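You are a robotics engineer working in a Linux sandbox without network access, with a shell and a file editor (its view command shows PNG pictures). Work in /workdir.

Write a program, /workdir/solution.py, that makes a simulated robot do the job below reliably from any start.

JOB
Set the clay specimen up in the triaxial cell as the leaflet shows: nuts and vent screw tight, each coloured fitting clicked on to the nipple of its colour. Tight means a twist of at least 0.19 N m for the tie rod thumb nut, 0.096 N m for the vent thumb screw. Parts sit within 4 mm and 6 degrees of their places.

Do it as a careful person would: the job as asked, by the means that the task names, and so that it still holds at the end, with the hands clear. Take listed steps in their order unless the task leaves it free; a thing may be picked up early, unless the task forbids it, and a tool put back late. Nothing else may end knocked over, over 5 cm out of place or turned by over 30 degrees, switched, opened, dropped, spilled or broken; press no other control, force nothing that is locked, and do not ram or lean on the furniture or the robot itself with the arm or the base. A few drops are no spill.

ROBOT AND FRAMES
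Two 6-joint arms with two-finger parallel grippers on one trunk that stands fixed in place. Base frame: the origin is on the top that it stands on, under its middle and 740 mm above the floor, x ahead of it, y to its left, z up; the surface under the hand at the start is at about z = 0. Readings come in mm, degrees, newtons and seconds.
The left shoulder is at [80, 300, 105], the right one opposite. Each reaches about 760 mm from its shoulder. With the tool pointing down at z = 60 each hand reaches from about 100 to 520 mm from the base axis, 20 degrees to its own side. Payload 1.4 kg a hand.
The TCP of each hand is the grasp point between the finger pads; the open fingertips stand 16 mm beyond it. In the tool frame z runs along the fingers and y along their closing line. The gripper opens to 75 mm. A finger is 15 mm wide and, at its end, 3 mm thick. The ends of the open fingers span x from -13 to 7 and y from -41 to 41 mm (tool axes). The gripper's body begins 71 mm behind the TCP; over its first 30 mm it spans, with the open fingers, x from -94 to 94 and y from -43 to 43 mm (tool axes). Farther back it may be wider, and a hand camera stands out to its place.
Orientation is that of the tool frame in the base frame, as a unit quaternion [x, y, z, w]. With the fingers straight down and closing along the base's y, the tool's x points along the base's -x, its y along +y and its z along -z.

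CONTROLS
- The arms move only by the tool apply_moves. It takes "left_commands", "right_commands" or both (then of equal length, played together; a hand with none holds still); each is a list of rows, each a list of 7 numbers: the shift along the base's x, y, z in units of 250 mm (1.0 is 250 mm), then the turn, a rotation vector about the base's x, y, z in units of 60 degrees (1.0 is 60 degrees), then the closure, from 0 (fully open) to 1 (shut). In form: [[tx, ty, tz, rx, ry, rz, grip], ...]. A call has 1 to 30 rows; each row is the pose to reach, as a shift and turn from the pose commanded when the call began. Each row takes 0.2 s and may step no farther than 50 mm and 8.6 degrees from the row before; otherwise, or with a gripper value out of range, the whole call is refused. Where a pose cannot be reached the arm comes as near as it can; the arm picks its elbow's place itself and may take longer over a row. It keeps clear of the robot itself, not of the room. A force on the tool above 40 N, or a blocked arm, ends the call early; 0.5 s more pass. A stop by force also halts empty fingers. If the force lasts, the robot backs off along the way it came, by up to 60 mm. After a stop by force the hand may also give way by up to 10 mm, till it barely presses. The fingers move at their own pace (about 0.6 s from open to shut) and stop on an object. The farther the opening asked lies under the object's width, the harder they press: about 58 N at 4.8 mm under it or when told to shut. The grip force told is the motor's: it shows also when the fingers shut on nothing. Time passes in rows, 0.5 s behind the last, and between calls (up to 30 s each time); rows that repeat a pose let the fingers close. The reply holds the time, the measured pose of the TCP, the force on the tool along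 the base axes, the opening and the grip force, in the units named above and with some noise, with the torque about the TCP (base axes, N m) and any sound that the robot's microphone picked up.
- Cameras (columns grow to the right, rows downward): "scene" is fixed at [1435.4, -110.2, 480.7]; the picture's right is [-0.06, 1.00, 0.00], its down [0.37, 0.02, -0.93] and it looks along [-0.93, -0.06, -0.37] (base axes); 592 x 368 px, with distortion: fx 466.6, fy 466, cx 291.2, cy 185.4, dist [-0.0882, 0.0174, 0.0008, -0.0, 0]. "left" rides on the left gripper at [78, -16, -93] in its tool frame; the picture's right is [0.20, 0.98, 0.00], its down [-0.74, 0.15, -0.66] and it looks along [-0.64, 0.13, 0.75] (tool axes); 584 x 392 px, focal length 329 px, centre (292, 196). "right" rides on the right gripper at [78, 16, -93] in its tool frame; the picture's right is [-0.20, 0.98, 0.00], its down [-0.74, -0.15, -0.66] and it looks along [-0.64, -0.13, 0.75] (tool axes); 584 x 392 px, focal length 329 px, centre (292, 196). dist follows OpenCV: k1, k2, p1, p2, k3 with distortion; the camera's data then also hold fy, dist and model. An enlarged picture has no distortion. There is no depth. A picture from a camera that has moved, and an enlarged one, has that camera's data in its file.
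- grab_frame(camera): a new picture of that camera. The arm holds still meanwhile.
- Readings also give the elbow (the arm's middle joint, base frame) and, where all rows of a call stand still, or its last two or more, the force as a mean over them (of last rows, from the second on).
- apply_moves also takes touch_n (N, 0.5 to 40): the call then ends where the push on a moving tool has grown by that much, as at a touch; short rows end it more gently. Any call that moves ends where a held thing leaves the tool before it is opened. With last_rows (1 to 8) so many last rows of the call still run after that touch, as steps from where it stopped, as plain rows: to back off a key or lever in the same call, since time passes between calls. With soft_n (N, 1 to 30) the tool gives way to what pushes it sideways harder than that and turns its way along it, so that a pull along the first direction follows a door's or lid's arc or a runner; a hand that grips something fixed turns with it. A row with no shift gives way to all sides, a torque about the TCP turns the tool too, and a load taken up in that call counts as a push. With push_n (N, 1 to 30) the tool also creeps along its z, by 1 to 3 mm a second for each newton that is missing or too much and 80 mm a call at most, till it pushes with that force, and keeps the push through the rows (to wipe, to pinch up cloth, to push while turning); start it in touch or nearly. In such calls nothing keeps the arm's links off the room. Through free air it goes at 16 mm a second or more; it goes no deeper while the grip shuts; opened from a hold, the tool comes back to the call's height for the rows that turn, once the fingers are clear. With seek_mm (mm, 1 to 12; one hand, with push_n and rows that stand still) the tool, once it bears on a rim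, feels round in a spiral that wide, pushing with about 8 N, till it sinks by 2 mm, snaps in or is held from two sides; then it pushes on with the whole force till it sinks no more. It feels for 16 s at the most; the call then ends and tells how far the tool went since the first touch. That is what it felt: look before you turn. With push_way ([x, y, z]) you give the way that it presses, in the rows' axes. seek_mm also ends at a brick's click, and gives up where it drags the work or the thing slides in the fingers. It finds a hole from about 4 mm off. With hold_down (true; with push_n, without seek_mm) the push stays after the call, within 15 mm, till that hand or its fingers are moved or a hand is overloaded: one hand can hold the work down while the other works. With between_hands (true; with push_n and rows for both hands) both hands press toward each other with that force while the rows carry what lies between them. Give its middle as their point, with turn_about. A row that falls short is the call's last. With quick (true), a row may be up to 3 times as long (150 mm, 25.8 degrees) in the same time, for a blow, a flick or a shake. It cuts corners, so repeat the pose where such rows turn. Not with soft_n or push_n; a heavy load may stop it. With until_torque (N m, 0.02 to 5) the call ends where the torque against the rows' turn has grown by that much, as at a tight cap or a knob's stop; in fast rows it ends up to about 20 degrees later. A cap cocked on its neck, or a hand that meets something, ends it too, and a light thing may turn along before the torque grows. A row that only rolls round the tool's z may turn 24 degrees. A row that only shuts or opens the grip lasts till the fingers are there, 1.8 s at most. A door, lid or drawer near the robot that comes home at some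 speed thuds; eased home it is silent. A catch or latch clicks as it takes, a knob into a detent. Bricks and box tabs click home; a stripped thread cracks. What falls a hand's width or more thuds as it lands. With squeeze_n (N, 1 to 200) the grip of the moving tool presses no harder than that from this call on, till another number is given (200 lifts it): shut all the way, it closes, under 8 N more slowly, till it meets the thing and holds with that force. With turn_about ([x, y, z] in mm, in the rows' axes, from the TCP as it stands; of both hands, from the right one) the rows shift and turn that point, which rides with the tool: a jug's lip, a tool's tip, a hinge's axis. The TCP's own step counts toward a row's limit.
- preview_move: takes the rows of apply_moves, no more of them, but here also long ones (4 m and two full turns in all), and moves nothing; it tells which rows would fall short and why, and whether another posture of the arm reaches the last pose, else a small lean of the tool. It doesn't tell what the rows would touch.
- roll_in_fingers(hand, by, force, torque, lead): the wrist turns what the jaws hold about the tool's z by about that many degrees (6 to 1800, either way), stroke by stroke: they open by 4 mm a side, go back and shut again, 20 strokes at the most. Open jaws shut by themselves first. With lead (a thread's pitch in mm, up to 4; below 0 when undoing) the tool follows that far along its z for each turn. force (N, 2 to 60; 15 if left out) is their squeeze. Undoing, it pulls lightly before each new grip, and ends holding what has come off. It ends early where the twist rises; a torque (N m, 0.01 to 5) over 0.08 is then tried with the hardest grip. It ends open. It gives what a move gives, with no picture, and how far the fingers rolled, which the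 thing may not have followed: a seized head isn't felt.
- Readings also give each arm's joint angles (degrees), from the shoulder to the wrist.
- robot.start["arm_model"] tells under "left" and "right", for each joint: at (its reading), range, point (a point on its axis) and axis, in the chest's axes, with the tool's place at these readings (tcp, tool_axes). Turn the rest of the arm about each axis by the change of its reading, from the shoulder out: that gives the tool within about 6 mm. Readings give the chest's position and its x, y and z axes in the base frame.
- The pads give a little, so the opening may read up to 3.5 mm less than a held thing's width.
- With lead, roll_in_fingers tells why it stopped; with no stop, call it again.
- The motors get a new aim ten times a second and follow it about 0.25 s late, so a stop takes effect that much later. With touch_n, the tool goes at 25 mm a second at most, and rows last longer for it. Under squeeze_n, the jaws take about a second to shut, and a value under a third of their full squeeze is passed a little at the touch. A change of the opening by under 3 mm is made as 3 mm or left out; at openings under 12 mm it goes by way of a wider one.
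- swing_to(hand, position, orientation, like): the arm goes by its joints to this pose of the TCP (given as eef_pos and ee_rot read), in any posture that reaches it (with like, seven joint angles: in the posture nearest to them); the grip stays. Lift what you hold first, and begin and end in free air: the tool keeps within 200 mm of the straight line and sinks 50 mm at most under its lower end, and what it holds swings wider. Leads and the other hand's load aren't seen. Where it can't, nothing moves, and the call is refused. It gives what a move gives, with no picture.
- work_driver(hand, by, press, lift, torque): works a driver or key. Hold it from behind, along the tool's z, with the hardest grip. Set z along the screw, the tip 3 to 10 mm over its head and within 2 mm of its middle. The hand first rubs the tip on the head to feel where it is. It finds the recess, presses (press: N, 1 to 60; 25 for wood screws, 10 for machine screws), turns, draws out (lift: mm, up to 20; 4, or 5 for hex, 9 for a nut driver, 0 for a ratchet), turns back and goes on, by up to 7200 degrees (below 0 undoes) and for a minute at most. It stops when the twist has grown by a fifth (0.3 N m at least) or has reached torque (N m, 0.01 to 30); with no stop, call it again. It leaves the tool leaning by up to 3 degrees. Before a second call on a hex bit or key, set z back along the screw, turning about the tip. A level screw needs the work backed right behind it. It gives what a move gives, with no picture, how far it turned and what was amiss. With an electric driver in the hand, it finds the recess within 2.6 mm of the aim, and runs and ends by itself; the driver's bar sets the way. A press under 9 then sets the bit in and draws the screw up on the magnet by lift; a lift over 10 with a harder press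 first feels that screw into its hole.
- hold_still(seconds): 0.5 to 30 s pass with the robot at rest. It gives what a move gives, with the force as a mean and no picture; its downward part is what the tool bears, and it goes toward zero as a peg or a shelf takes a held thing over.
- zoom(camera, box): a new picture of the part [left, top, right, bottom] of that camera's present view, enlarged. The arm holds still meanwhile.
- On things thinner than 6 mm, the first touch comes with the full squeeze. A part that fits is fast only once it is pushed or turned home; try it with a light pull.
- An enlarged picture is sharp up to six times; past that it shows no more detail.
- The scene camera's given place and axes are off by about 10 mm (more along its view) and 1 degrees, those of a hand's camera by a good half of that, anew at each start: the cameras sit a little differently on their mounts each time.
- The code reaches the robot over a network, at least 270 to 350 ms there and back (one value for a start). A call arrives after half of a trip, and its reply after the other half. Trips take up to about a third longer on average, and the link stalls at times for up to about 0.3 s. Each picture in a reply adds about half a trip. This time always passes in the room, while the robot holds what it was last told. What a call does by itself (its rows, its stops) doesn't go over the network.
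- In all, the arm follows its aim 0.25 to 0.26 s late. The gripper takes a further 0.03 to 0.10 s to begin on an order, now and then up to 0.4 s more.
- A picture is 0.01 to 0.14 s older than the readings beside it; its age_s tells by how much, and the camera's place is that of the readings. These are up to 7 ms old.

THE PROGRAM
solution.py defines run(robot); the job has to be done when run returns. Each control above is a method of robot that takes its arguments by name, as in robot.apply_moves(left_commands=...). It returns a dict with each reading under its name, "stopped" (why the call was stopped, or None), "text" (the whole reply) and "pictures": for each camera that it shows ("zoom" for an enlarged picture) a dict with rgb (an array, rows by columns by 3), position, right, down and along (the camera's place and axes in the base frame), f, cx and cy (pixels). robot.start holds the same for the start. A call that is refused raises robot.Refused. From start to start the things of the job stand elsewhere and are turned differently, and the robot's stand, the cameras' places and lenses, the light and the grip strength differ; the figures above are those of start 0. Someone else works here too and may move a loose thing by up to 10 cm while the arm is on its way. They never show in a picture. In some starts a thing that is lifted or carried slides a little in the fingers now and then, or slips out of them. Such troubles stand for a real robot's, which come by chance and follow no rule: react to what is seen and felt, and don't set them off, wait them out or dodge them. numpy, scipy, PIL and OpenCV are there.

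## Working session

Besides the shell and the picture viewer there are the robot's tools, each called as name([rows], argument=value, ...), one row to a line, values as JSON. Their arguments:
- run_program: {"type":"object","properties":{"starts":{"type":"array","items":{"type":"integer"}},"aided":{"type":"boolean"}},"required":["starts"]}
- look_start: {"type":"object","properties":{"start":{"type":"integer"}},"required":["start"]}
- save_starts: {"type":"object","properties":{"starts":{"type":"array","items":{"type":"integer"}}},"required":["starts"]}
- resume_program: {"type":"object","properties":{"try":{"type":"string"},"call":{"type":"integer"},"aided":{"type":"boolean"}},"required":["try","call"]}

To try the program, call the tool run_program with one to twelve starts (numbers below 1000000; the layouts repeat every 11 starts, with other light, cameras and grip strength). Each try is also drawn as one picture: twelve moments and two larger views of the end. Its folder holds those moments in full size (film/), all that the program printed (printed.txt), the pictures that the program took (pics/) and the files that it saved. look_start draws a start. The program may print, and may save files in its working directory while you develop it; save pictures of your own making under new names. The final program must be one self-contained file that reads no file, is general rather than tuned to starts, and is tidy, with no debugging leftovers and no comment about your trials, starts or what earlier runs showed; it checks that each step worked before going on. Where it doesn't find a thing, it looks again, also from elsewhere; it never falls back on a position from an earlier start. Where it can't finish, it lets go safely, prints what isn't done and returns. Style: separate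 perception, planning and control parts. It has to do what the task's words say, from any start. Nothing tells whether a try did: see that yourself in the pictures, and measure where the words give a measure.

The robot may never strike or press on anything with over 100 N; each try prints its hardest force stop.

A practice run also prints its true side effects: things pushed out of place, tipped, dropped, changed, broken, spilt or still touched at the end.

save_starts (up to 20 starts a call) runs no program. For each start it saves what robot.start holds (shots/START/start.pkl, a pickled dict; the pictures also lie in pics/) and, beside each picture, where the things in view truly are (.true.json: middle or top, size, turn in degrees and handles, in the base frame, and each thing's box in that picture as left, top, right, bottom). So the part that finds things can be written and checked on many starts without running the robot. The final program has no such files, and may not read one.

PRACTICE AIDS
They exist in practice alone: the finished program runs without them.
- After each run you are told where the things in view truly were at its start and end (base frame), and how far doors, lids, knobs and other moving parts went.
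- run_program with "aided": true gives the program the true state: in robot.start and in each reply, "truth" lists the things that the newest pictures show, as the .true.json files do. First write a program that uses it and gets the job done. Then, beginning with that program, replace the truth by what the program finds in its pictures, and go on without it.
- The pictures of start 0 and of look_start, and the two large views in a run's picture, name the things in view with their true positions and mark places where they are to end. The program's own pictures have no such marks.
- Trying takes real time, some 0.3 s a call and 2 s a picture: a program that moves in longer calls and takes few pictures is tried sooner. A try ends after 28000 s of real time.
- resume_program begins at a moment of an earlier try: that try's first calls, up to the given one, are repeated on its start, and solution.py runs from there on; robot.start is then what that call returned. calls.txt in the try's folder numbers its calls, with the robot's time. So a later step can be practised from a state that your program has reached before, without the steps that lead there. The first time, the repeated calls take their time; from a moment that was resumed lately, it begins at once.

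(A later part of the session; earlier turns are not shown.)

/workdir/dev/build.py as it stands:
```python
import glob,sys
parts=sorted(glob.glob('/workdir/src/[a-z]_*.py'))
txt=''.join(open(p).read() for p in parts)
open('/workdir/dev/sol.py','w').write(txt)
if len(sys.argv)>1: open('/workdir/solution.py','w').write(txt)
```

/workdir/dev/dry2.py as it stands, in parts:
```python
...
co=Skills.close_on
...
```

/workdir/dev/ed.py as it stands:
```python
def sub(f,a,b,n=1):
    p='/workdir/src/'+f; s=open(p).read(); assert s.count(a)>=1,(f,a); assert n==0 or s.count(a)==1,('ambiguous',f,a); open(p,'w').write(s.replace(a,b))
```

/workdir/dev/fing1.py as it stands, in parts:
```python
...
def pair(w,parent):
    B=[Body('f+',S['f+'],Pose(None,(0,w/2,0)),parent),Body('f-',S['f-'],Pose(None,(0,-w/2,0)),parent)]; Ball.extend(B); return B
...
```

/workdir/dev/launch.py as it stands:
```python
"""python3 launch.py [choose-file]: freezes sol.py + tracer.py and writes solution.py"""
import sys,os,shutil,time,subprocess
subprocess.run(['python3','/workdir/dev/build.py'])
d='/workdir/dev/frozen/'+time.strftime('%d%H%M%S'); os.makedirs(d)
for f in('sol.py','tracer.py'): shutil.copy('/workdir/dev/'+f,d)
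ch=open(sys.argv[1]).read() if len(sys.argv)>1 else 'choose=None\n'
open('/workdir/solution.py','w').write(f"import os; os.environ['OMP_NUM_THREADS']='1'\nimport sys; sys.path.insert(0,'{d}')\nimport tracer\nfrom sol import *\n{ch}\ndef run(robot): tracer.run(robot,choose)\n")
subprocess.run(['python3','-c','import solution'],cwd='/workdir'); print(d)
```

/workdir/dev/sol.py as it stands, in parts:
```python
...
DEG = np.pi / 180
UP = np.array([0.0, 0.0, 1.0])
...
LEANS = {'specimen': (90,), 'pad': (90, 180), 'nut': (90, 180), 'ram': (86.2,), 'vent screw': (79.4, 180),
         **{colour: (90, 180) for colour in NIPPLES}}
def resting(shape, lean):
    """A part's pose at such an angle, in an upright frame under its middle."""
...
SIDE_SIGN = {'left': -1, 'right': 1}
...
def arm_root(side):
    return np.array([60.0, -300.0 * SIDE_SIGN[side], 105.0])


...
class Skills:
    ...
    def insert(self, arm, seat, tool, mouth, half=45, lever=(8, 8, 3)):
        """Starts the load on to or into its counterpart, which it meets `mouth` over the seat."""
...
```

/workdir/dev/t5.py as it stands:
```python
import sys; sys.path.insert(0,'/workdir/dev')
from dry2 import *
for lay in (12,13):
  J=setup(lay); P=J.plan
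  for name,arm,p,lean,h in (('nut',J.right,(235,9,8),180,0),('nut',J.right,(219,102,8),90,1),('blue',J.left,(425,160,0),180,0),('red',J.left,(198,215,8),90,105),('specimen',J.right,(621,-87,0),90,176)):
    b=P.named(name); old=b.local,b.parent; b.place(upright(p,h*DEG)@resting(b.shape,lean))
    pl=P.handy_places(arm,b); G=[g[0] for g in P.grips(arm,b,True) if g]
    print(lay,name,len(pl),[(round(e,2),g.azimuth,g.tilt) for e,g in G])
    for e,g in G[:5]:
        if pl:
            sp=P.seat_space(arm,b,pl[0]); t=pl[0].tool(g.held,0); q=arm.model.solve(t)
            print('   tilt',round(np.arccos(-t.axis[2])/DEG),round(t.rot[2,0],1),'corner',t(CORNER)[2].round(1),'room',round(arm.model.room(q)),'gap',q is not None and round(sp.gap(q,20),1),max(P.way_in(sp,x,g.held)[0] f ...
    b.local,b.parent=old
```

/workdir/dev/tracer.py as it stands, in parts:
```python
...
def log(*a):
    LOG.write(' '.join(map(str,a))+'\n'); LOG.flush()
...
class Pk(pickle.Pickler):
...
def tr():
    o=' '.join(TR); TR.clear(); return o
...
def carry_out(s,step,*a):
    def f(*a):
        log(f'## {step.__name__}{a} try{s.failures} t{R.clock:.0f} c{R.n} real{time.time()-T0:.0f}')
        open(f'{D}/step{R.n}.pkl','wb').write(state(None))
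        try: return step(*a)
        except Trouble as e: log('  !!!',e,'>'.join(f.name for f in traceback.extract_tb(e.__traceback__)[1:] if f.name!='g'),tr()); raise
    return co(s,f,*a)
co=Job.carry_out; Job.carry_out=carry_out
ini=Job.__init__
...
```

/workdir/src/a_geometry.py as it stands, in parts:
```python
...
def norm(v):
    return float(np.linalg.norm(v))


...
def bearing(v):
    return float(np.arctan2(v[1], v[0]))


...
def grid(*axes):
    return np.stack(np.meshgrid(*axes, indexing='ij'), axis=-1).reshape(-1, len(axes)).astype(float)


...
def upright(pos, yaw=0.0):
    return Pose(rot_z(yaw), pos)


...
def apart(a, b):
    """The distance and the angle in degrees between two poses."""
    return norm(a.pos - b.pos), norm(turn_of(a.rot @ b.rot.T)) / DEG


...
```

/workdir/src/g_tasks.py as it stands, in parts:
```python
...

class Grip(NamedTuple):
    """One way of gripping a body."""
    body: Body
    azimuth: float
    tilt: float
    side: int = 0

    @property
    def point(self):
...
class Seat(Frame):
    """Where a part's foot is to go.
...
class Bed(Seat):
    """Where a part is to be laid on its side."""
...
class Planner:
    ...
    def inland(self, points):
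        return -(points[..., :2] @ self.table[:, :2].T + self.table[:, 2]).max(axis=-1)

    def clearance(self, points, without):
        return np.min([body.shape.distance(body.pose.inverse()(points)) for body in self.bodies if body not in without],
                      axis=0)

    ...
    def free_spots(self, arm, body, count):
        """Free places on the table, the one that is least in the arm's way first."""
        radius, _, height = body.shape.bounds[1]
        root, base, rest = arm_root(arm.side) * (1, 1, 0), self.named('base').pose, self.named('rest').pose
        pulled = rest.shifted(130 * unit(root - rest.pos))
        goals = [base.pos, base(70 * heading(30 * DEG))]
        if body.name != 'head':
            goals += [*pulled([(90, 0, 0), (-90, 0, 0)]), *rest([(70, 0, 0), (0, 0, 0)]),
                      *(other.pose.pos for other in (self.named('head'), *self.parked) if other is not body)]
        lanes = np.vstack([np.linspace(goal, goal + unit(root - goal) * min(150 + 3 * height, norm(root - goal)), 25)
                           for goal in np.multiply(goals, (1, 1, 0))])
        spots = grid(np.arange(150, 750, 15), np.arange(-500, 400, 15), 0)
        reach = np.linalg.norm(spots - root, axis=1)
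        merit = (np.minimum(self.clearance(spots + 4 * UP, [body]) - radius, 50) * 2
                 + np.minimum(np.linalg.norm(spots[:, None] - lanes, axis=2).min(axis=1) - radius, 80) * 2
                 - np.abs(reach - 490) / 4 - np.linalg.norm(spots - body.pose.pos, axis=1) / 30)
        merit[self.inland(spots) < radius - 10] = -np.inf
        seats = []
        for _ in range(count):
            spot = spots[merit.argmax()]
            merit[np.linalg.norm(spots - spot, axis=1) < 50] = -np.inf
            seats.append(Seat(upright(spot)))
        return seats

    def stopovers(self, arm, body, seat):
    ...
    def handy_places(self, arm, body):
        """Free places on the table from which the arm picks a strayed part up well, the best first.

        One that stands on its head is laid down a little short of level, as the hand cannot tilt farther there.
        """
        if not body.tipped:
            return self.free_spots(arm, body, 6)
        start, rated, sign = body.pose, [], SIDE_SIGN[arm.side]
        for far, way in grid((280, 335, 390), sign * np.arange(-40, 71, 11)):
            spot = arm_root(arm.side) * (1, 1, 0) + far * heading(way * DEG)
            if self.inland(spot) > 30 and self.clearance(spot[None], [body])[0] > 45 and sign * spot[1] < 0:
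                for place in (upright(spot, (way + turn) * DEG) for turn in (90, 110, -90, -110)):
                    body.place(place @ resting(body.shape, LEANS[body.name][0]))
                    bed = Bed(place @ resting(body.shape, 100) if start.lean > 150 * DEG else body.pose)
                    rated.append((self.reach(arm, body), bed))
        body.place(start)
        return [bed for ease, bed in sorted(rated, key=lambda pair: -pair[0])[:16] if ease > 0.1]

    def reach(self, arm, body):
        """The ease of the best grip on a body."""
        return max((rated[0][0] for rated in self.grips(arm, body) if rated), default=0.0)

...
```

```bash
cd /workdir; cat > /tmp/e1.py <<'EOF'
import sys; sys.path.insert(0,'/workdir/dev')
from ed import sub
sub('g_tasks.py','''        merit[self.inland(spots) < radius - 10] = -np.inf
        seats = []
        for _ in range(count):
            spot = spots[merit.argmax()]
            merit[np.linalg.norm(spots - spot, axis=1) < 50] = -np.inf
            seats.append(Seat(upright(spot)))
        return seats
''','''        merit[self.inland(spots) < radius - 10] = -np.inf
        return [Seat(upright(spot)) for spot in best_spots(spots, merit, count)]
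''')
sub('g_tasks.py','''class Grip(NamedTuple):''','''def best_spots(spots, merit, count):
    """The spots of the most merit that lie well apart."""
    for _ in range(count):
        spot = spots[merit.argmax()]
        merit = np.where(np.linalg.norm(spots - spot, axis=1) < 50, -np.inf, merit)
        yield spot


class Grip(NamedTuple):''')
s=open('/workdir/src/g_tasks.py').read()
a=s.index("        start, rated, sign = body.pose, [], SIDE_SIGN[arm.side]"); b=s.index("    def reach(self, arm, body):")
s=s[:a]+'''        start, rated, root = body.pose, [], arm_root(arm.side) * (1, 1, 0)
        spots = grid(np.arange(150, 560, 15), np.arange(-450, 451, 15), 0)
        merit = (np.minimum(self.clearance(spots + 4 * UP, [body]), 85) + np.minimum(self.inland(spots), 25) * 1.5
                 - np.maximum(np.abs(np.linalg.norm(spots - root, axis=1) - 350) - 60, 0)
                 - np.maximum(SIDE_SIGN[arm.side] * spots[:, 1], 0))
        for spot in best_spots(spots, merit, 6):
            for turn in (80, 100, 120, -80, -100, -120):
                place = upright(spot, bearing(spot - root) + turn * DEG)
                body.place(place @ resting(body.shape, LEANS[body.name][0]))
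                bed = Bed(place @ resting(body.shape, 100) if start.lean > 150 * DEG else body.pose)
                rated.append((self.reach(arm, body), bed))
        body.place(start)
        return [bed for ease, bed in sorted(rated, key=lambda pair: -pair[0])[:20] if ease > 0.1]

'''+s[b:]
open('/workdir/src/g_tasks.py','w').write(s)
EOF
python3 /tmp/e1.py; python3 dev/build.py; export OMP_NUM_THREADS=1; timeout 300 python3 dev/t5.py 2>&1 | cut -c1-200; cat dev/dry2.py | head -70
```

```text
12 nut 7 [(np.float64(0.07), np.float64(0.0), 44), (np.float64(0.05), np.float64(0.0), 47), (np.float64(0.04), np.float64(0.0), 50)]
   tilt 36 0.6 corner 14.0 room 14 gap -14.8 -1.0
   tilt 33 0.5 corner 13.5 room 16 gap -6.7 -1.0
   tilt 30 0.5 corner 13.1 room 18 gap 2.6 0.03111258065450527
12 nut 7 [(np.float64(0.31), 181.00000000000003, 0), (np.float64(0.19), 1.0000000000000246, 15), (np.float64(0.23), 1.0000000000000246, 30), (np.float64(0.14), 1.0000000000000246, 42)]
   tilt 0 0.0 corner 7.8 room 36 gap 20.0 0.892767098433154
   tilt 15 -0.3 corner 6.3 room -3 gap 20.0 0.6600830186435472
   tilt 30 -0.5 corner 5.4 room -15 gap 20.0 0.14955557215337564
   tilt 42 -0.7 corner 5.0 room -25 gap 5.5 -1.0
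12 blue 8 [(np.float64(0.98), np.float64(-18.0), 44), (np.float64(0.57), np.float64(-18.0), 47), (np.float64(0.09), np.float64(-18.0), 50), (np.float64(0.69), np.float64(90.0), -32), (np.float64(0.63)
   tilt 36 0.6 corner 11.1 room 10 gap -10.6 -1.0
   tilt 33 0.5 corner 10.7 room 12 gap -8.0 -1.0
   tilt 30 0.5 corner 10.3 room 14 gap -2.1 -1.0
   tilt 48 -0.7 corner 3.6 room -3 gap -10.8 -1.0
   tilt 45 -0.7 corner 3.6 room 0 gap -5.0 -1.0
12 red 12 [(np.float64(0.17), 285.0, 0), (np.float64(0.15), 285.0, 15)]
   tilt 0 0.0 corner 5.1 room 38 gap 16.4 0.8938312428964726
   tilt 15 -0.3 corner 3.7 room 35 gap 20.0 0.8289143156196952
12 specimen 6 [(np.float64(0.15), 356.0, 42)]
   tilt 42 -0.7 corner 10.7 room 35 gap 20.0 0.6937668102223826
13 nut 5 [(np.float64(0.83), np.float64(54.0), 44), (np.float64(0.83), np.float64(54.0), 47), (np.float64(0.62), np.float64(54.0), 50), (np.float64(0.1), np.float64(-54.0), -32)]
   tilt 36 0.6 corner 14.0 room 21 gap -32.3 -1.0
   tilt 33 0.5 corner 13.5 room 23 gap -29.7 -1.0
   tilt 30 0.5 corner 13.1 room 24 gap -25.1 -1.0
   tilt 48 -0.7 corner 6.5 room -10 gap -6.0 -1.0
13 nut 5 []
13 blue 6 [(np.float64(0.6), np.float64(54.0), 44), (np.float64(0.36), np.float64(54.0), 47), (np.float64(0.05), np.float64(54.0), 50), (np.float64(0.5), np.float64(-126.0), -32), (np.float64(0.49), n
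   tilt 36 0.6 corner 11.1 room 2 gap 12.0 0.16734366627780356
   tilt 33 0.5 corner 10.7 room 5 gap 11.7 0.18723937454807668
   tilt 30 0.5 corner 10.3 room 8 gap 11.5 0.21544194240983291
   tilt 48 -0.7 corner 3.6 room -25 gap 10.0 0.14804930477059217
   tilt 45 -0.7 corner 3.6 room -23 gap 13.0 0.14366544856495206
13 red 14 []
13 specimen 3 []
"""kinematic dry run of the whole job with surveyed worlds: python3 dry2.py [starts]"""
import sys,pickle,time,traceback,glob; sys.path.insert(0,'/workdir/dev')
import sol
from sol import *
np.set_printoptions(precision=1,suppress=True,linewidth=170)
M=pickle.load(open('/workdir/dev/models.pkl','rb'))
class Rb:
    class Refused(Exception): pass
    def __init__(s,st): s.start=pickle.load(open(f'/workdir/shots/{st%11}/start.pkl','rb')); s.t=0; s.calls=0
J=None; V='-v' in sys.argv
def play(a,aims,closures=None,**o):
    if not len(aims): return
    k=3 if o.get('quick') else 1; P=[tool_pose(a.side,q) for q in [a.aim]+list(aims)]
    for p,q in zip(P,P[1:]):
        d,t=apart(p,q); assert d<=50*k and t<=8.6*k,('row',d,t)
    if closures: a.closure=closures[-1]
    a.aim=aims[-1]; a.robot.t+=len(aims)*.2+.9; a.robot.calls+=1
    a.joints=a.model.reading(a.wanted,a.weight,a.push); a.opening=75*(1-a.closure)
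    if a.opening<1: a.opening=a.width if a.load else HOLDS[J.tgt.name].width-1.5
    if 'until_torque' in o: a.joints=a.aim=aims[0]; a.locate(); a.wanted=a.posture; raise Stopped('torque')
    a.heard='snap'; a.torque=np.array([0,0,.3]); a.locate()
Arm.play=play; Arm.pause=lambda a,s:None; Arm.resync=lambda a:None
for n in('look','in_hand','place_hand'): setattr(Sight,n,lambda *a,**k:True)
def find_again(s,a,b): raise Trouble('find_again '+b.name)
Skills.find_again=find_again
def wrap_(cls,name,show):
    f=getattr(cls,name)
    def g(s,*a,**k):
        r=f(s,*a,**k); show(s,a,r); return r
    setattr(cls,name,g)
OUT=[]
def gs(r): return 'NONE' if r[1] is None else f'{r[0]:.2f} az{r[1].azimuth:.0f} t{r[1].tilt}'+(f' s{r[1].side}' if r[1].side else '')
wrap_(Planner,'grip',lambda s,a,r:OUT.append(gs(r)+(f' @{r[2].pose.pos[:2].round()}' if r[2] and not r[2].parent else '')))
wrap_(Planner,'slide',lambda s,a,r:OUT.append(gs(r)+(f' {a[1].pose.pos[:2].round()},{a[1].pose.yaw/DEG:.0f}->{r[2].pos[:2].round()},{r[2].yaw/DEG:.0f}' if r[2] else '')))
wrap_(Planner,'azimuth',lambda s,a,r:OUT.append(f'->az{r:.0f}'))
wrap_(Planner,'arc',lambda s,a,r:OUT.append(f'arc{r and tuple(map(int,r))}'))
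wrap_(Planner,'side_view',lambda s,a,r:OUT.append('EYE'+('none' if r is None else str(a[0].model.chain(r)[0].pos.round()) if V else '')))
wrap_(Planner,'hook',lambda s,a,r:OUT.append(f'hook{len(r[0])} tilt{np.arccos(-r[0][0].axis[2])/DEG:.0f} {r[1].pos[:2].round()},{r[1].yaw/DEG:.0f}'))
wrap_(Skills,'stand_aside',lambda s,a,r:OUT.append('aside'))
co=Skills.close_on
def close_on(s,a,g): s.tgt=g.body; return co(s,a,g)
Skills.close_on=close_on
st=Skills.straddle
def straddle(s,a,b): s.tgt=b; return st(s,a,b)
Skills.straddle=straddle
def setup(s):
    global J
    rb=Rb(s); J=Job(rb); W,cam,_=pickle.load(open(f'/workdir/dev/sw{s}.pkl','rb'))
    for b in W: b.shape=SHAPES[b.name]; b.home=Frame(b.local,b.parent); b.lost=False
    J.sight.bodies+=W+[Body('rods',SHAPES['rods'],Pose(),next(b for b in W if b.name=='base'))]
    for a in(J.left,J.right): a.model,a.camera.local=M[s,a.side]; a.locate(); a.wanted=a.posture
    J.plan.mark_table(); J.rest_home=J.plan.named('rest').pose; J.stand_aside(J.right); OUT.clear(); return J
if __name__=='__main__':
  for s in [int(x) for x in sys.argv[1:] if x[0]!='-'] or range(11,22):
    J=setup(s); T=time.process_time(); print('== layout',s%11)
    for name,*step in J.steps()[1:]:
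        t=time.process_time(); OUT.clear(); err=''
        try: step[0](*step[1:])
        except Trouble as e: err='!!! '+str(e)+' '+'>'.join(f'{f.name}' for f in traceback.extract_tb(e.__traceback__)[1:])
        except Exception: traceback.print_exc(); err='!!! crash'
        if V or err or '-p' in sys.argv: print(f'  {name}: {time.process_time()-t:.0f}s',*OUT,err,flush=True)
        if err: break
    else: J.withdraw()
    print('  cpu',round(time.process_time()-T),'sim',round(J.right.robot.t),'calls',J.right.robot.calls,flush=True)
```

```bash
cd /workdir; export OMP_NUM_THREADS=1; python3 - <<'EOF'
s=open('dev/tracer.py').read()
s=s.replace("""if f.name!='g'),tr()); raise
    return co(s,f,*a)""","""if f.name!='g'),tr()); raise
        except Exception: log('  !!! CRASH',traceback.format_exc()[-900:]); raise
    return co(s,f,*a)""")
open('dev/tracer.py','w').write(s)
EOF
(timeout 500 python3 dev/dry2.py 19 20 > /tmp/d2a.txt 2>&1 &) ; timeout 500 python3 dev/dry2.py 21 11 2>&1 | cut -c1-200; sleep 20; cat /tmp/d2a.txt; python3 dev/launch.py
```

```text
== layout 10
  cpu 37 sim 1471 calls 787
== layout 0
  cpu 30 sim 1399 calls 739
== layout 8
  cpu 26 sim 1392 calls 745
== layout 9
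  cpu 32 sim 1367 calls 735
/workdir/dev/frozen/29155446
```

```bash
cd /workdir; export OMP_NUM_THREADS=1; cp -r dev/sol.py /tmp/sol_dry3.py; nohup nice -n 15 python3 dev/dry3.py 11 12 13 14 15 16 17 18 19 20 21 > /tmp/d3a.txt 2>&1 &
sleep 1
```

```text
(no output)
```

run_program(starts=[352,353,354,355,356,357,358,359,360,361,362], aided=false)

```text
start 352: the program ran to its end; ended at 2295 s after 1436 calls; force stops 0; side effects: none; picture: runs/065_start352/film.png
truly, at the start (base frame, mm): triaxial cell base middle [466.0, -96.0, 99.0], turned 136.0 degrees; porous disc middle [789.0, -250.0, 20.0], turned 145.0 degrees; porous disc middle [732.0, -209.0, 20.0], turned 145.0 degrees; triaxial specimen middle [587.0, -209.0, 38.0], turned 117.0 degrees; loading pad middle [675.0, -169.0, 24.0], turned 145.0 degrees; cell chamber middle [508.0, -280.0, 71.0], turned 135.0 degrees; cell head middle [676.0, -386.0, 18.0], turned 129.0 degrees; tie rod washer middle [222.0, 54.0, 19.0], turned 146.0 degrees; loading ram middle [81.0, 65.0, 53.0], turned 146.0 degrees; tie rod thumb nut middle [232.0, -38.0, 16.0], turned 146.0 degrees; tie rod thumb nut middle [182.0, -4.0, 16.0], turned 146.0 degrees; tie rod thumb nut middle [133.0, 30.0, 16.0], turned 146.0 degrees; vent thumb screw middle [121.0, 123.0, 35.0], turned 146.0 degrees; cell line coupler middle [354.0, 198.0, 17.0], turned 131.0 degrees; back line coupler middle [445.0, 121.0, 17.0], turned 154.0 degrees; pore pressure sensor middle [304.0, 159.0, 25.0], turned 124.0 degrees
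truly, at the end (base frame, mm): triaxial cell base middle [466.0, -96.0, 99.0], turned 136.0 degrees; porous disc middle [451.0, -117.0, 126.0], turned 138.0 degrees; porous disc middle [449.0, -116.0, 42.0], turned 134.0 degrees; triaxial specimen middle [450.0, -116.0, 84.0], turned 85.0 degrees; loading pad middle [450.0, -117.0, 138.0], turned 138.0 degrees; cell chamber middle [447.0, -117.0, 93.0], turned 135.0 degrees; cell head middle [447.0, -116.0, 181.0], turned 136.0 degrees; tie rod washer middle [503.0, -130.0, 178.0], turned 110.0 degrees; tie rod washer middle [407.0, -158.0, 178.0], turned 102.0 degrees; tie rod washer middle [431.0, -61.0, 178.0], turned 102.0 degrees; loading ram middle [447.0, -117.0, 191.0], turned 74.0 degrees; tie rod thumb nut middle [503.0, -130.0, 188.0], turned 100.0 degrees; tie rod thumb nut middle [407.0, -158.0, 188.0], turned 87.0 degrees; tie rod thumb nut middle [431.0, -61.0, 188.0], turned 49.0 degrees; vent thumb screw middle [470.0, -92.0, 192.0], turned 44.0 degrees; cell line coupler middle [555.0, -78.0, 44.0], turned 136.0 degrees

start 353: the program ran to its end; ended at 214 s after 99 calls; force stops 0; side effects: none; picture: runs/065_start353/film.png
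truly, at the start (base frame, mm): triaxial cell base middle [415.0, -95.0, 99.0], turned 145.0 degrees; porous disc middle [787.0, -209.0, 20.0], turned 143.0 degrees; porous disc middle [731.0, -167.0, 20.0], turned 143.0 degrees; triaxial specimen middle [572.0, -151.0, 38.0], turned 125.0 degrees; loading pad middle [674.0, -125.0, 24.0], turned 143.0 degrees; cell chamber middle [501.0, -281.0, 71.0], turned 145.0 degrees; cell head middle [666.0, -387.0, 18.0], turned 167.0 degrees; loading ram middle [110.0, 66.0, 53.0], turned 153.0 degrees; tie rod thumb nut middle [272.0, -17.0, 16.0], turned 153.0 degrees; tie rod thumb nut middle [219.0, 10.0, 16.0], turned 153.0 degrees; tie rod thumb nut middle [165.0, 38.0, 16.0], turned 153.0 degrees; vent thumb screw middle [142.0, 128.0, 35.0], turned 153.0 degrees; cell line coupler middle [318.0, 226.0, 17.0], turned 124.0 degrees; back line coupler middle [432.0, 111.0, 17.0], turned 152.0 degrees; pore pressure sensor middle [330.0, 132.0, 25.0], turned 168.0 degrees; leaflet middle [441.0, -508.0, 133.0], turned 126.0 degrees
truly, at the end (base frame, mm): triaxial cell base middle [415.0, -95.0, 99.0], turned 145.0 degrees; porous disc middle [787.0, -209.0, 20.0], turned 143.0 degrees; porous disc middle [731.0, -167.0, 20.0], turned 143.0 degrees; triaxial specimen middle [572.0, -151.0, 38.0], turned 125.0 degrees; loading pad middle [674.0, -125.0, 24.0], turned 143.0 degrees; cell chamber middle [501.0, -281.0, 71.0], turned 145.0 degrees; cell head middle [666.0, -387.0, 18.0], turned 167.0 degrees; loading ram middle [110.0, 66.0, 53.0], turned 153.0 degrees; tie rod thumb nut middle [272.0, -17.0, 16.0], turned 153.0 degrees; tie rod thumb nut middle [219.0, 10.0, 16.0], turned 153.0 degrees; tie rod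 thumb nut middle [165.0, 38.0, 16.0], turned 153.0 degrees; vent thumb screw middle [142.0, 128.0, 35.0], turned 153.0 degrees; cell line coupler middle [318.0, 226.0, 17.0], turned 124.0 degrees; back line coupler middle [432.0, 111.0, 17.0], turned 152.0 degrees; pore pressure sensor middle [330.0, 132.0, 25.0], turned 168.0 degrees; leaflet middle [449.0, -514.0, 133.0], turned 126.0 degrees
Stopped: a finger is not seen where it should be. Not done: finding the parts, the red fitting, the blue fitting, the yellow fitting, setting the chamber aside, setting the specimen aside, setting the loading pad aside, the lower disc, the specimen, the upper disc, the loading pad, putting the disc rest back, the chamber, the head, washer 1, washer 2, washer 3, starting nut 1, running nut 1 down, starting nut 2, running nut 2 down, starting nut 3, running nut 3 down, tightening the nuts, starting the vent screw, running the vent screw down, tightening the vent screw, the ram

start 354: the program ran to its end; ended at 1045 s after 726 calls; force stops 0; side effects: tx core on the floor; picture: runs/065_start354/film.png
truly, at the start (base frame, mm): triaxial cell base middle [426.0, -92.0, 99.0], turned 124.0 degrees; porous disc middle [779.0, -273.0, 20.0], turned 120.0 degrees; porous disc middle [744.0, -212.0, 20.0], turned 120.0 degrees; triaxial specimen middle [645.0, -62.0, 38.0], turned 151.0 degrees; loading pad middle [708.0, -152.0, 24.0], turned 120.0 degrees; cell chamber middle [547.0, -238.0, 71.0], turned 146.0 degrees; cell head middle [644.0, -351.0, 18.0], turned 137.0 degrees; loading ram middle [128.0, 158.0, 53.0], turned 122.0 degrees; tie rod thumb nut middle [225.0, 4.0, 16.0], turned 122.0 degrees; tie rod thumb nut middle [193.0, 54.0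, 16.0], turned 122.0 degrees; tie rod thumb nut middle [161.0, 105.0, 16.0], turned 122.0 degrees; vent thumb screw middle [187.0, 195.0, 35.0], turned 122.0 degrees; cell line coupler middle [343.0, 177.0, 17.0], turned 109.0 degrees; back line coupler middle [444.0, 130.0, 17.0], turned 118.0 degrees; pore pressure sensor middle [444.0, 197.0, 25.0], turned 135.0 degrees; leaflet middle [446.0, -515.0, 133.0], turned 129.0 degrees
truly, at the end (base frame, mm): triaxial cell base middle [426.0, -92.0, 99.0], turned 124.0 degrees; porous disc middle [712.0, -254.0, 20.0], turned 132.0 degrees; porous disc middle [404.0, -107.0, 42.0], turned 95.0 degrees; triaxial specimen middle [665.0, 10.0, -721.0], turned 132.0 degrees; loading pad middle [320.0, -91.0, 30.0], turned 105.0 degrees; cell chamber middle [388.0, 105.0, 71.0], turned -177.0 degrees; cell head middle [644.0, -351.0, 18.0], turned 137.0 degrees; tie rod washer middle [285.0, 41.0, 19.0], turned 122.0 degrees; loading ram middle [128.0, 158.0, 53.0], turned 122.0 degrees; tie rod thumb nut middle [225.0, 4.0, 16.0], turned 122.0 degrees; tie rod thumb nut middle [193.0, 54.0, 16.0], turned 122.0 degrees; tie rod thumb nut middle [161.0, 105.0, 16.0], turned 122.0 degrees; vent thumb screw middle [187.0, 195.0, 35.0], turned 122.0 degrees; cell line coupler middle [517.0, -94.0, 44.0], turned 97.0 degrees; back line coupler middle [488.0, -51.0, 44.0], turned 88.0 degrees; pore pressure sensor middle [459.0, -8.0, 52.0], turned 111.0 degrees
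Stopped: the specimen is not to be seen anywhere. Not done: the specimen, the upper disc, the loading pad, putting the disc rest back, the chamber, the head, washer 1, washer 2, washer 3, starting nut 1, running nut 1 down, starting nut 2, running nut 2 down, starting nut 3, running nut 3 down, tightening the nuts, starting the vent screw, running the vent screw down, tightening the vent screw, the ram

start 355: the program ran to its end; ended at 2775 s after 1659 calls; force stops 0; side effects: none; picture: runs/065_start355/film.png
truly, at the start (base frame, mm): triaxial cell base middle [413.0, -122.0, 99.0], turned 147.0 degrees; porous disc middle [773.0, -315.0, 20.0], turned 117.0 degrees; porous disc middle [741.0, -253.0, 20.0], turned 117.0 degrees; triaxial specimen middle [631.0, -25.0, 38.0], turned 157.0 degrees; loading pad middle [710.0, -190.0, 24.0], turned 117.0 degrees; cell chamber middle [556.0, -274.0, 71.0], turned 143.0 degrees; cell head middle [644.0, -413.0, 18.0], turned 136.0 degrees; tie rod washer middle [306.0, 62.0, 19.0], turned 145.0 degrees; tie rod washer middle [257.0, 97.0, 19.0], turned 145.0 degrees; tie rod washer middle [208.0, 132.0, 19.0], turned 145.0 degrees; loading ram middle [117.0, 111.0, 53.0], turned 145.0 degrees; tie rod thumb nut middle [265.0, 5.0, 16.0], turned 145.0 degrees; tie rod thumb nut middle [216.0, 40.0, 16.0], turned 145.0 degrees; tie rod thumb nut middle [167.0, 75.0, 16.0], turned 145.0 degrees; vent thumb screw middle [158.0, 168.0, 35.0], turned 145.0 degrees; cell line coupler middle [350.0, 212.0, 17.0], turned 169.0 degrees
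truly, at the end (base frame, mm): triaxial cell base middle [413.0, -122.0, 99.0], turned 147.0 degrees; porous disc middle [400.0, -147.0, 126.0], turned 99.0 degrees; porous disc middle [398.0, -146.0, 42.0], turned 95.0 degrees; triaxial specimen middle [399.0, -145.0, 84.0], turned -172.0 degrees; loading pad middle [400.0, -146.0, 138.0], turned 130.0 degrees; cell chamber middle [397.0, -145.0, 93.0], turned 158.0 degrees; cell head middle [397.0, -145.0, 181.0], turned 147.0 degrees; tie rod washer middle [366.0, -193.0, 178.0], turned 114.0 degrees; tie rod washer middle [456.0, -149.0, 178.0], turned 82.0 degrees; tie rod washer middle [372.0, -93.0, 178.0], turned 97.0 degrees; loading ram middle [397.0, -145.0, 191.0], turned 84.0 degrees; tie rod thumb nut middle [366.0, -193.0, 188.0], turned 98.0 degrees; tie rod thumb nut middle [456.0, -148.0, 188.0], turned 92.0 degrees; tie rod thumb nut middle [372.0, -93.0, 188.0], turned 54.0 degrees; vent thumb screw middle [416.0, -118.0, 192.0], turned 42.0 degrees; cell line coupler middle [497.0, -88.0, 44.0], turned 145.0 degrees

start 356: the program ran to its end; ended at 3274 s after 1921 calls; force stops 0; side effects: none; picture: runs/065_start356/film.png
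truly, at the start (base frame, mm): triaxial cell base middle [431.0, -95.0, 99.0], turned 152.0 degrees; porous disc middle [746.0, -243.0, 20.0], turned 140.0 degrees; porous disc middle [692.0, -198.0, 20.0], turned 140.0 degrees; triaxial specimen middle [602.0, -16.0, 38.0], turned 128.0 degrees; loading pad middle [639.0, -153.0, 24.0], turned 140.0 degrees; cell chamber middle [578.0, -234.0, 71.0], turned 144.0 degrees; cell head middle [640.0, -374.0, 18.0], turned 136.0 degrees; loading ram middle [101.0, 49.0, 53.0], turned 162.0 degrees; tie rod thumb nut middle [274.0, -7.0, 16.0], turned 162.0 degrees; tie rod thumb nut middle [217.0, 11.0, 16.0], turned 162.0 degrees; tie rod thumb nut middle [160.0, 30.0, 16.0], turned 162.0 degrees; vent thumb screw middle [123.0, 116.0, 35.0], turned 162.0 degrees; cell line coupler middle [336.0, 165.0, 17.0], turned 133.0 degrees; back line coupler middle [461.0, 92.0, 17.0], turned 145.0 degrees; pore pressure sensor middle [421.0, 190.0, 25.0], turned 106.0 degrees; leaflet middle [424.0, -497.0, 133.0], turned 127.0 degrees
truly, at the end (base frame, mm): triaxial cell base middle [431.0, -95.0, 99.0], turned 152.0 degrees; porous disc middle [417.0, -120.0, 126.0], turned 136.0 degrees; triaxial specimen middle [417.0, -121.0, 84.0], turned 63.0 degrees; loading pad middle [420.0, -119.0, 138.0], turned 129.0 degrees; cell chamber middle [418.0, -120.0, 93.0], turned 168.0 degrees; cell head middle [417.0, -120.0, 181.0], turned 32.0 degrees; tie rod washer middle [390.0, -171.0, 178.0], turned 142.0 degrees; tie rod washer middle [476.0, -118.0, 178.0], turned 120.0 degrees; tie rod washer middle [388.0, -71.0, 178.0], turned 103.0 degrees; loading ram middle [102.0, 40.0, 53.0], turned 163.0 degrees; tie rod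 thumb nut middle [390.0, -171.0, 188.0], turned 115.0 degrees; tie rod thumb nut middle [476.0, -118.0, 188.0], turned 120.0 degrees; tie rod thumb nut middle [388.0, -70.0, 188.0], turned 43.0 degrees; vent thumb screw middle [428.0, -86.0, 199.0], turned 50.0 degrees; cell line coupler middle [512.0, -54.0, 44.0], turned 120.0 degrees; back line coupler middle [466.0, -30.0, 44.0], turned 132.0 degrees
Stopped: the vent screw is not on its seat. Not done: starting the vent screw, running the vent screw down, tightening the vent screw, the ram

start 357: the program ran to its end; ended at 2357 s after 1451 calls; force stops 0; side effects: none; picture: runs/065_start357/film.png
truly, at the start (base frame, mm): triaxial cell base middle [421.0, -128.0, 99.0], turned 131.0 degrees; porous disc middle [762.0, -256.0, 20.0], turned 133.0 degrees; porous disc middle [714.0, -205.0, 20.0], turned 133.0 degrees; triaxial specimen middle [589.0, 15.0, 38.0], turned 127.0 degrees; loading pad middle [667.0, -154.0, 24.0], turned 133.0 degrees; cell chamber middle [569.0, -240.0, 71.0], turned 134.0 degrees; cell head middle [663.0, -366.0, 18.0], turned 135.0 degrees; tie rod washer middle [317.0, 29.0, 19.0], turned 144.0 degrees; loading ram middle [128.0, 81.0, 53.0], turned 144.0 degrees; tie rod thumb nut middle [275.0, -27.0, 16.0], turned 144.0 degrees; tie rod thumb nut middle [227.0, 8.0, 16.0], turned 144.0 degrees; tie rod thumb nut middle [178.0, 44.0, 16.0], turned 144.0 degrees; vent thumb screw middle [170.0, 137.0, 35.0], turned 144.0 degrees; cell line coupler middle [444.0, 171.0, 17.0], turned 120.0 degrees; back line coupler middle [428.0, 120.0, 17.0], turned 149.0 degrees; pore pressure sensor middle [389.0, 59.0, 25.0], turned 164.0 degrees
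truly, at the end (base frame, mm): triaxial cell base middle [420.0, -128.0, 99.0], turned 131.0 degrees; porous disc middle [400.0, -146.0, 126.0], turned 132.0 degrees; porous disc middle [401.0, -146.0, 42.0], turned 132.0 degrees; triaxial specimen middle [400.0, -146.0, 84.0], turned 82.0 degrees; loading pad middle [400.0, -146.0, 138.0], turned 103.0 degrees; cell chamber middle [399.0, -146.0, 93.0], turned 117.0 degrees; cell head middle [399.0, -146.0, 181.0], turned 131.0 degrees; tie rod washer middle [454.0, -165.0, 178.0], turned 113.0 degrees; tie rod washer middle [355.0, -184.0, 178.0], turned 106.0 degrees; tie rod washer middle [389.0, -88.0, 178.0], turned 114.0 degrees; loading ram middle [398.0, -146.0, 191.0], turned 91.0 degrees; tie rod thumb nut middle [454.0, -165.0, 188.0], turned 87.0 degrees; tie rod thumb nut middle [356.0, -184.0, 188.0], turned 89.0 degrees; tie rod thumb nut middle [389.0, -89.0, 188.0], turned 34.0 degrees; vent thumb screw middle [424.0, -125.0, 192.0], turned 37.0 degrees; cell line coupler middle [511.0, -119.0, 44.0], turned 97.0 degrees

start 358: the program ran to its end; ended at 540 s after 316 calls; force stops 0; side effects: none; picture: runs/065_start358/film.png
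truly, at the start (base frame, mm): triaxial cell base middle [417.0, -126.0, 99.0], turned 128.0 degrees; porous disc middle [762.0, -222.0, 20.0], turned 134.0 degrees; porous disc middle [713.0, -172.0, 20.0], turned 134.0 degrees; triaxial specimen middle [569.0, -25.0, 38.0], turned 160.0 degrees; loading pad middle [664.0, -122.0, 24.0], turned 134.0 degrees; cell chamber middle [470.0, -301.0, 71.0], turned 131.0 degrees; cell head middle [667.0, -357.0, 18.0], turned 128.0 degrees; loading ram middle [87.0, 52.0, 53.0], turned 143.0 degrees; tie rod thumb nut middle [233.0, -58.0, 16.0], turned 143.0 degrees; tie rod thumb nut middle [185.0, -22.0, 16.0], turned 143.0 degrees; tie rod thumb nut middle [137.0, 14.0, 16.0], turned 143.0 degrees; vent thumb screw middle [129.0, 108.0, 35.0], turned 143.0 degrees; cell line coupler middle [273.0, 183.0, 17.0], turned 134.0 degrees; back line coupler middle [400.0, 112.0, 17.0], turned 136.0 degrees; pore pressure sensor middle [362.0, 130.0, 25.0], turned 123.0 degrees; leaflet middle [386.0, -530.0, 133.0], turned 137.0 degrees
truly, at the end (base frame, mm): triaxial cell base middle [417.0, -126.0, 99.0], turned 128.0 degrees; porous disc middle [762.0, -222.0, 20.0], turned 134.0 degrees; porous disc middle [713.0, -172.0, 20.0], turned 134.0 degrees; triaxial specimen middle [569.0, -25.0, 38.0], turned 160.0 degrees; loading pad middle [664.0, -122.0, 24.0], turned 134.0 degrees; cell chamber middle [470.0, -301.0, 71.0], turned 131.0 degrees; cell head middle [667.0, -357.0, 18.0], turned 128.0 degrees; loading ram middle [87.0, 52.0, 53.0], turned 143.0 degrees; tie rod thumb nut middle [233.0, -58.0, 16.0], turned 143.0 degrees; tie rod thumb nut middle [185.0, -22.0, 16.0], turned 143.0 degrees; tie rod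 thumb nut middle [137.0, 14.0, 16.0], turned 143.0 degrees; vent thumb screw middle [129.0, 108.0, 35.0], turned 143.0 degrees; cell line coupler middle [273.0, 183.0, 17.0], turned 134.0 degrees; back line coupler middle [400.0, 112.0, 17.0], turned 136.0 degrees; pore pressure sensor middle [362.0, 130.0, 25.0], turned 123.0 degrees; fittings rack middle [182.0, 24.0, 19.0], turned 143.0 degrees
Stopped: there is no free way for the left arm. Not done: finding the parts, the red fitting, the blue fitting, the yellow fitting, setting the chamber aside, setting the specimen aside, setting the loading pad aside, the lower disc, the specimen, the upper disc, the loading pad, putting the disc rest back, the chamber, the head, washer 1, washer 2, washer 3, starting nut 1, running nut 1 down, starting nut 2, running nut 2 down, starting nut 3, running nut 3 down, tightening the nuts, starting the vent screw, running the vent screw down, tightening the vent screw, the ram

start 359: the program ran to its end; ended at 2333 s after 1445 calls; force stops 0; side effects: none; picture: runs/065_start359/film.png
truly, at the start (base frame, mm): triaxial cell base middle [396.0, -94.0, 99.0], turned 130.0 degrees; porous disc middle [800.0, -287.0, 20.0], turned 144.0 degrees; porous disc middle [743.0, -246.0, 20.0], turned 144.0 degrees; triaxial specimen middle [616.0, -8.0, 38.0], turned 105.0 degrees; loading pad middle [687.0, -205.0, 24.0], turned 144.0 degrees; cell chamber middle [530.0, -196.0, 71.0], turned 130.0 degrees; cell head middle [659.0, -379.0, 18.0], turned 158.0 degrees; tie rod washer middle [303.0, 90.0, 19.0], turned 143.0 degrees; tie rod washer middle [255.0, 127.0, 19.0], turned 143.0 degrees; loading ram middle [116.0, 144.0, 53.0], turned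 143.0 degrees; tie rod thumb nut middle [261.0, 35.0, 16.0], turned 143.0 degrees; tie rod thumb nut middle [213.0, 71.0, 16.0], turned 143.0 degrees; tie rod thumb nut middle [165.0, 107.0, 16.0], turned 143.0 degrees; vent thumb screw middle [158.0, 200.0, 35.0], turned 143.0 degrees; cell line coupler middle [378.0, 212.0, 17.0], turned 168.0 degrees; back line coupler middle [458.0, 135.0, 17.0], turned 129.0 degrees
truly, at the end (base frame, mm): triaxial cell base middle [396.0, -94.0, 99.0], turned 130.0 degrees; porous disc middle [375.0, -111.0, 126.0], turned 129.0 degrees; porous disc middle [376.0, -112.0, 42.0], turned 129.0 degrees; triaxial specimen middle [376.0, -112.0, 84.0], turned 31.0 degrees; loading pad middle [375.0, -112.0, 138.0], turned 153.0 degrees; cell chamber middle [374.0, -112.0, 93.0], turned 103.0 degrees; cell head middle [375.0, -112.0, 181.0], turned 129.0 degrees; tie rod washer middle [429.0, -132.0, 178.0], turned 104.0 degrees; tie rod washer middle [330.0, -149.0, 178.0], turned 96.0 degrees; tie rod washer middle [365.0, -55.0, 178.0], turned 108.0 degrees; loading ram middle [375.0, -112.0, 191.0], turned 89.0 degrees; tie rod thumb nut middle [430.0, -132.0, 188.0], turned 89.0 degrees; tie rod thumb nut middle [331.0, -149.0, 188.0], turned 93.0 degrees; tie rod thumb nut middle [366.0, -55.0, 188.0], turned 42.0 degrees; vent thumb screw middle [400.0, -91.0, 192.0], turned 41.0 degrees; cell line coupler middle [487.0, -87.0, 44.0], turned 138.0 degrees

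start 360: the program ran to its end; ended at 2648 s after 1607 calls; force stops 0; side effects: none; picture: runs/065_start360/film.png
truly, at the start (base frame, mm): triaxial cell base middle [474.0, -62.0, 99.0], turned 146.0 degrees; porous disc middle [753.0, -283.0, 20.0], turned 108.0 degrees; porous disc middle [732.0, -216.0, 20.0], turned 108.0 degrees; triaxial specimen middle [621.0, -118.0, 38.0], turned 127.0 degrees; loading pad middle [710.0, -150.0, 24.0], turned 108.0 degrees; cell chamber middle [551.0, -231.0, 71.0], turned 127.0 degrees; cell head middle [614.0, -384.0, 18.0], turned 127.0 degrees; loading ram middle [124.0, 159.0, 53.0], turned 121.0 degrees; tie rod thumb nut middle [217.0, 3.0, 16.0], turned 121.0 degrees; tie rod thumb nut middle [186.0, 54.0, 16.0], turned 121.0 degrees; tie rod thumb nut middle [155.0, 106.0, 16.0], turned 121.0 degrees; vent thumb screw middle [184.0, 195.0, 35.0], turned 121.0 degrees; cell line coupler middle [431.0, 169.0, 17.0], turned 155.0 degrees; back line coupler middle [408.0, 122.0, 17.0], turned 147.0 degrees; pore pressure sensor middle [345.0, 168.0, 25.0], turned 110.0 degrees; leaflet middle [420.0, -516.0, 133.0], turned 130.0 degrees
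truly, at the end (base frame, mm): triaxial cell base middle [474.0, -62.0, 99.0], turned 146.0 degrees; porous disc middle [458.0, -86.0, 126.0], turned 92.0 degrees; porous disc middle [459.0, -85.0, 42.0], turned 85.0 degrees; triaxial specimen middle [459.0, -85.0, 84.0], turned 79.0 degrees; loading pad middle [459.0, -86.0, 138.0], turned 124.0 degrees; cell chamber middle [457.0, -85.0, 93.0], turned 122.0 degrees; cell head middle [458.0, -85.0, 181.0], turned 146.0 degrees; tie rod washer middle [433.0, -33.0, 178.0], turned 103.0 degrees; tie rod washer middle [427.0, -133.0, 178.0], turned 60.0 degrees; tie rod washer middle [516.0, -89.0, 178.0], turned 90.0 degrees; loading ram middle [458.0, -86.0, 191.0], turned 65.0 degrees; tie rod thumb nut middle [426.0, -133.0, 188.0], turned 84.0 degrees; tie rod thumb nut middle [433.0, -33.0, 188.0], turned 36.0 degrees; tie rod thumb nut middle [516.0, -89.0, 188.0], turned 59.0 degrees; vent thumb screw middle [476.0, -58.0, 192.0], turned 42.0 degrees; cell line coupler middle [558.0, -29.0, 44.0], turned 121.0 degrees

start 361: the program ran to its end; ended at 2443 s after 1388 calls; force stops 0; side effects: none; picture: runs/065_start361/film.png
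truly, at the start (base frame, mm): triaxial cell base middle [413.0, -98.0, 99.0], turned 143.0 degrees; porous disc middle [802.0, -278.0, 20.0], turned 129.0 degrees; porous disc middle [758.0, -223.0, 20.0], turned 129.0 degrees; triaxial specimen middle [641.0, -69.0, 38.0], turned 147.0 degrees; loading pad middle [714.0, -169.0, 24.0], turned 129.0 degrees; cell chamber middle [509.0, -277.0, 71.0], turned 97.0 degrees; cell head middle [656.0, -381.0, 18.0], turned 139.0 degrees; loading ram middle [142.0, 152.0, 53.0], turned 116.0 degrees; tie rod thumb nut middle [224.0, -11.0, 16.0], turned 116.0 degrees; tie rod thumb nut middle [197.0, 43.0, 16.0], turned 116.0 degrees; tie rod thumb nut middle [170.0, 97.0, 16.0], turned 116.0 degrees; vent thumb screw middle [205.0, 183.0, 35.0], turned 116.0 degrees; cell line coupler middle [342.0, 178.0, 17.0], turned 156.0 degrees; back line coupler middle [411.0, 121.0, 17.0], turned 103.0 degrees; pore pressure sensor middle [455.0, 162.0, 25.0], turned 102.0 degrees; leaflet middle [485.0, -531.0, 133.0], turned 137.0 degrees
truly, at the end (base frame, mm): triaxial cell base middle [413.0, -98.0, 99.0], turned 143.0 degrees; porous disc middle [397.0, -120.0, 126.0], turned 140.0 degrees; triaxial specimen middle [394.0, -121.0, 84.0], turned 93.0 degrees; loading pad middle [397.0, -121.0, 138.0], turned 141.0 degrees; cell chamber middle [396.0, -121.0, 93.0], turned 107.0 degrees; cell head middle [397.0, -121.0, 181.0], turned 143.0 degrees; tie rod washer middle [362.0, -167.0, 178.0], turned 91.0 degrees; tie rod washer middle [374.0, -67.0, 178.0], turned 102.0 degrees; tie rod washer middle [454.0, -127.0, 178.0], turned 73.0 degrees; loading ram middle [396.0, -121.0, 191.0], turned 68.0 degrees; tie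 rod thumb nut middle [362.0, -167.0, 188.0], turned 73.0 degrees; tie rod thumb nut middle [454.0, -127.0, 188.0], turned 63.0 degrees; tie rod thumb nut middle [374.0, -67.0, 188.0], turned 44.0 degrees; vent thumb screw middle [416.0, -95.0, 192.0], turned 42.0 degrees; cell line coupler middle [499.0, -70.0, 44.0], turned 144.0 degrees; back line coupler middle [458.0, -39.0, 44.0], turned 109.0 degrees

start 362: the program ran to its end; ended at 625 s after 480 calls; force stops 0; side effects: none; picture: runs/065_start362/film.png
truly, at the start (base frame, mm): triaxial cell base middle [409.0, -94.0, 99.0], turned 145.0 degrees; porous disc middle [815.0, -264.0, 20.0], turned 128.0 degrees; porous disc middle [772.0, -209.0, 20.0], turned 128.0 degrees; triaxial specimen middle [648.0, -73.0, 38.0], turned 166.0 degrees; loading pad middle [729.0, -154.0, 24.0], turned 128.0 degrees; cell chamber middle [545.0, -268.0, 71.0], turned 119.0 degrees; cell head middle [668.0, -375.0, 18.0], turned 141.0 degrees; tie rod washer middle [277.0, 10.0, 19.0], turned 121.0 degrees; loading ram middle [123.0, 129.0, 53.0], turned 121.0 degrees; tie rod thumb nut middle [217.0, -26.0, 16.0], turned 121.0 degrees; tie rod thumb nut middle [186.0, 25.0, 16.0], turned 121.0 degrees; tie rod thumb nut middle [155.0, 76.0, 16.0], turned 121.0 degrees; vent thumb screw middle [183.0, 166.0, 35.0], turned 121.0 degrees; cell line coupler middle [400.0, 222.0, 17.0], turned 120.0 degrees; back line coupler middle [493.0, 89.0, 17.0], turned 119.0 degrees; pore pressure sensor middle [453.0, 174.0, 25.0], turned 161.0 degrees
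truly, at the end (base frame, mm): triaxial cell base middle [409.0, -94.0, 99.0], turned 145.0 degrees; porous disc middle [815.0, -264.0, 20.0], turned 128.0 degrees; porous disc middle [772.0, -209.0, 20.0], turned 128.0 degrees; triaxial specimen middle [537.0, 94.0, 19.0], turned 101.0 degrees; loading pad middle [729.0, -154.0, 24.0], turned 128.0 degrees; cell chamber middle [348.0, 143.0, 71.0], turned 164.0 degrees; cell head middle [668.0, -375.0, 18.0], turned 141.0 degrees; tie rod washer middle [277.0, 10.0, 19.0], turned 121.0 degrees; tie rod washer middle [246.0, 61.0, 19.0], turned 121.0 degrees; loading ram middle [123.0, 129.0, 53.0], turned 121.0 degrees; tie rod thumb nut middle [217.0, -26.0, 16.0], turned 121.0 degrees; tie rod thumb nut middle [186.0, 25.0, 16.0], turned 121.0 degrees; tie rod thumb nut middle [155.0, 76.0, 16.0], turned 121.0 degrees; vent thumb screw middle [183.0, 166.0, 35.0], turned 121.0 degrees; cell line coupler middle [494.0, -64.0, 44.0], turned 89.0 degrees; back line coupler middle [452.0, -34.0, 44.0], turned 102.0 degrees
Stopped: the specimen could not be gripped. Not done: setting the specimen aside, setting the loading pad aside, the lower disc, the specimen, the upper disc, the loading pad, putting the disc rest back, the chamber, the head, washer 1, washer 2, washer 3, starting nut 1, running nut 1 down, starting nut 2, running nut 2 down, starting nut 3, running nut 3 down, tightening the nuts, starting the vent screw, running the vent screw down, tightening the vent screw, the ram
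```

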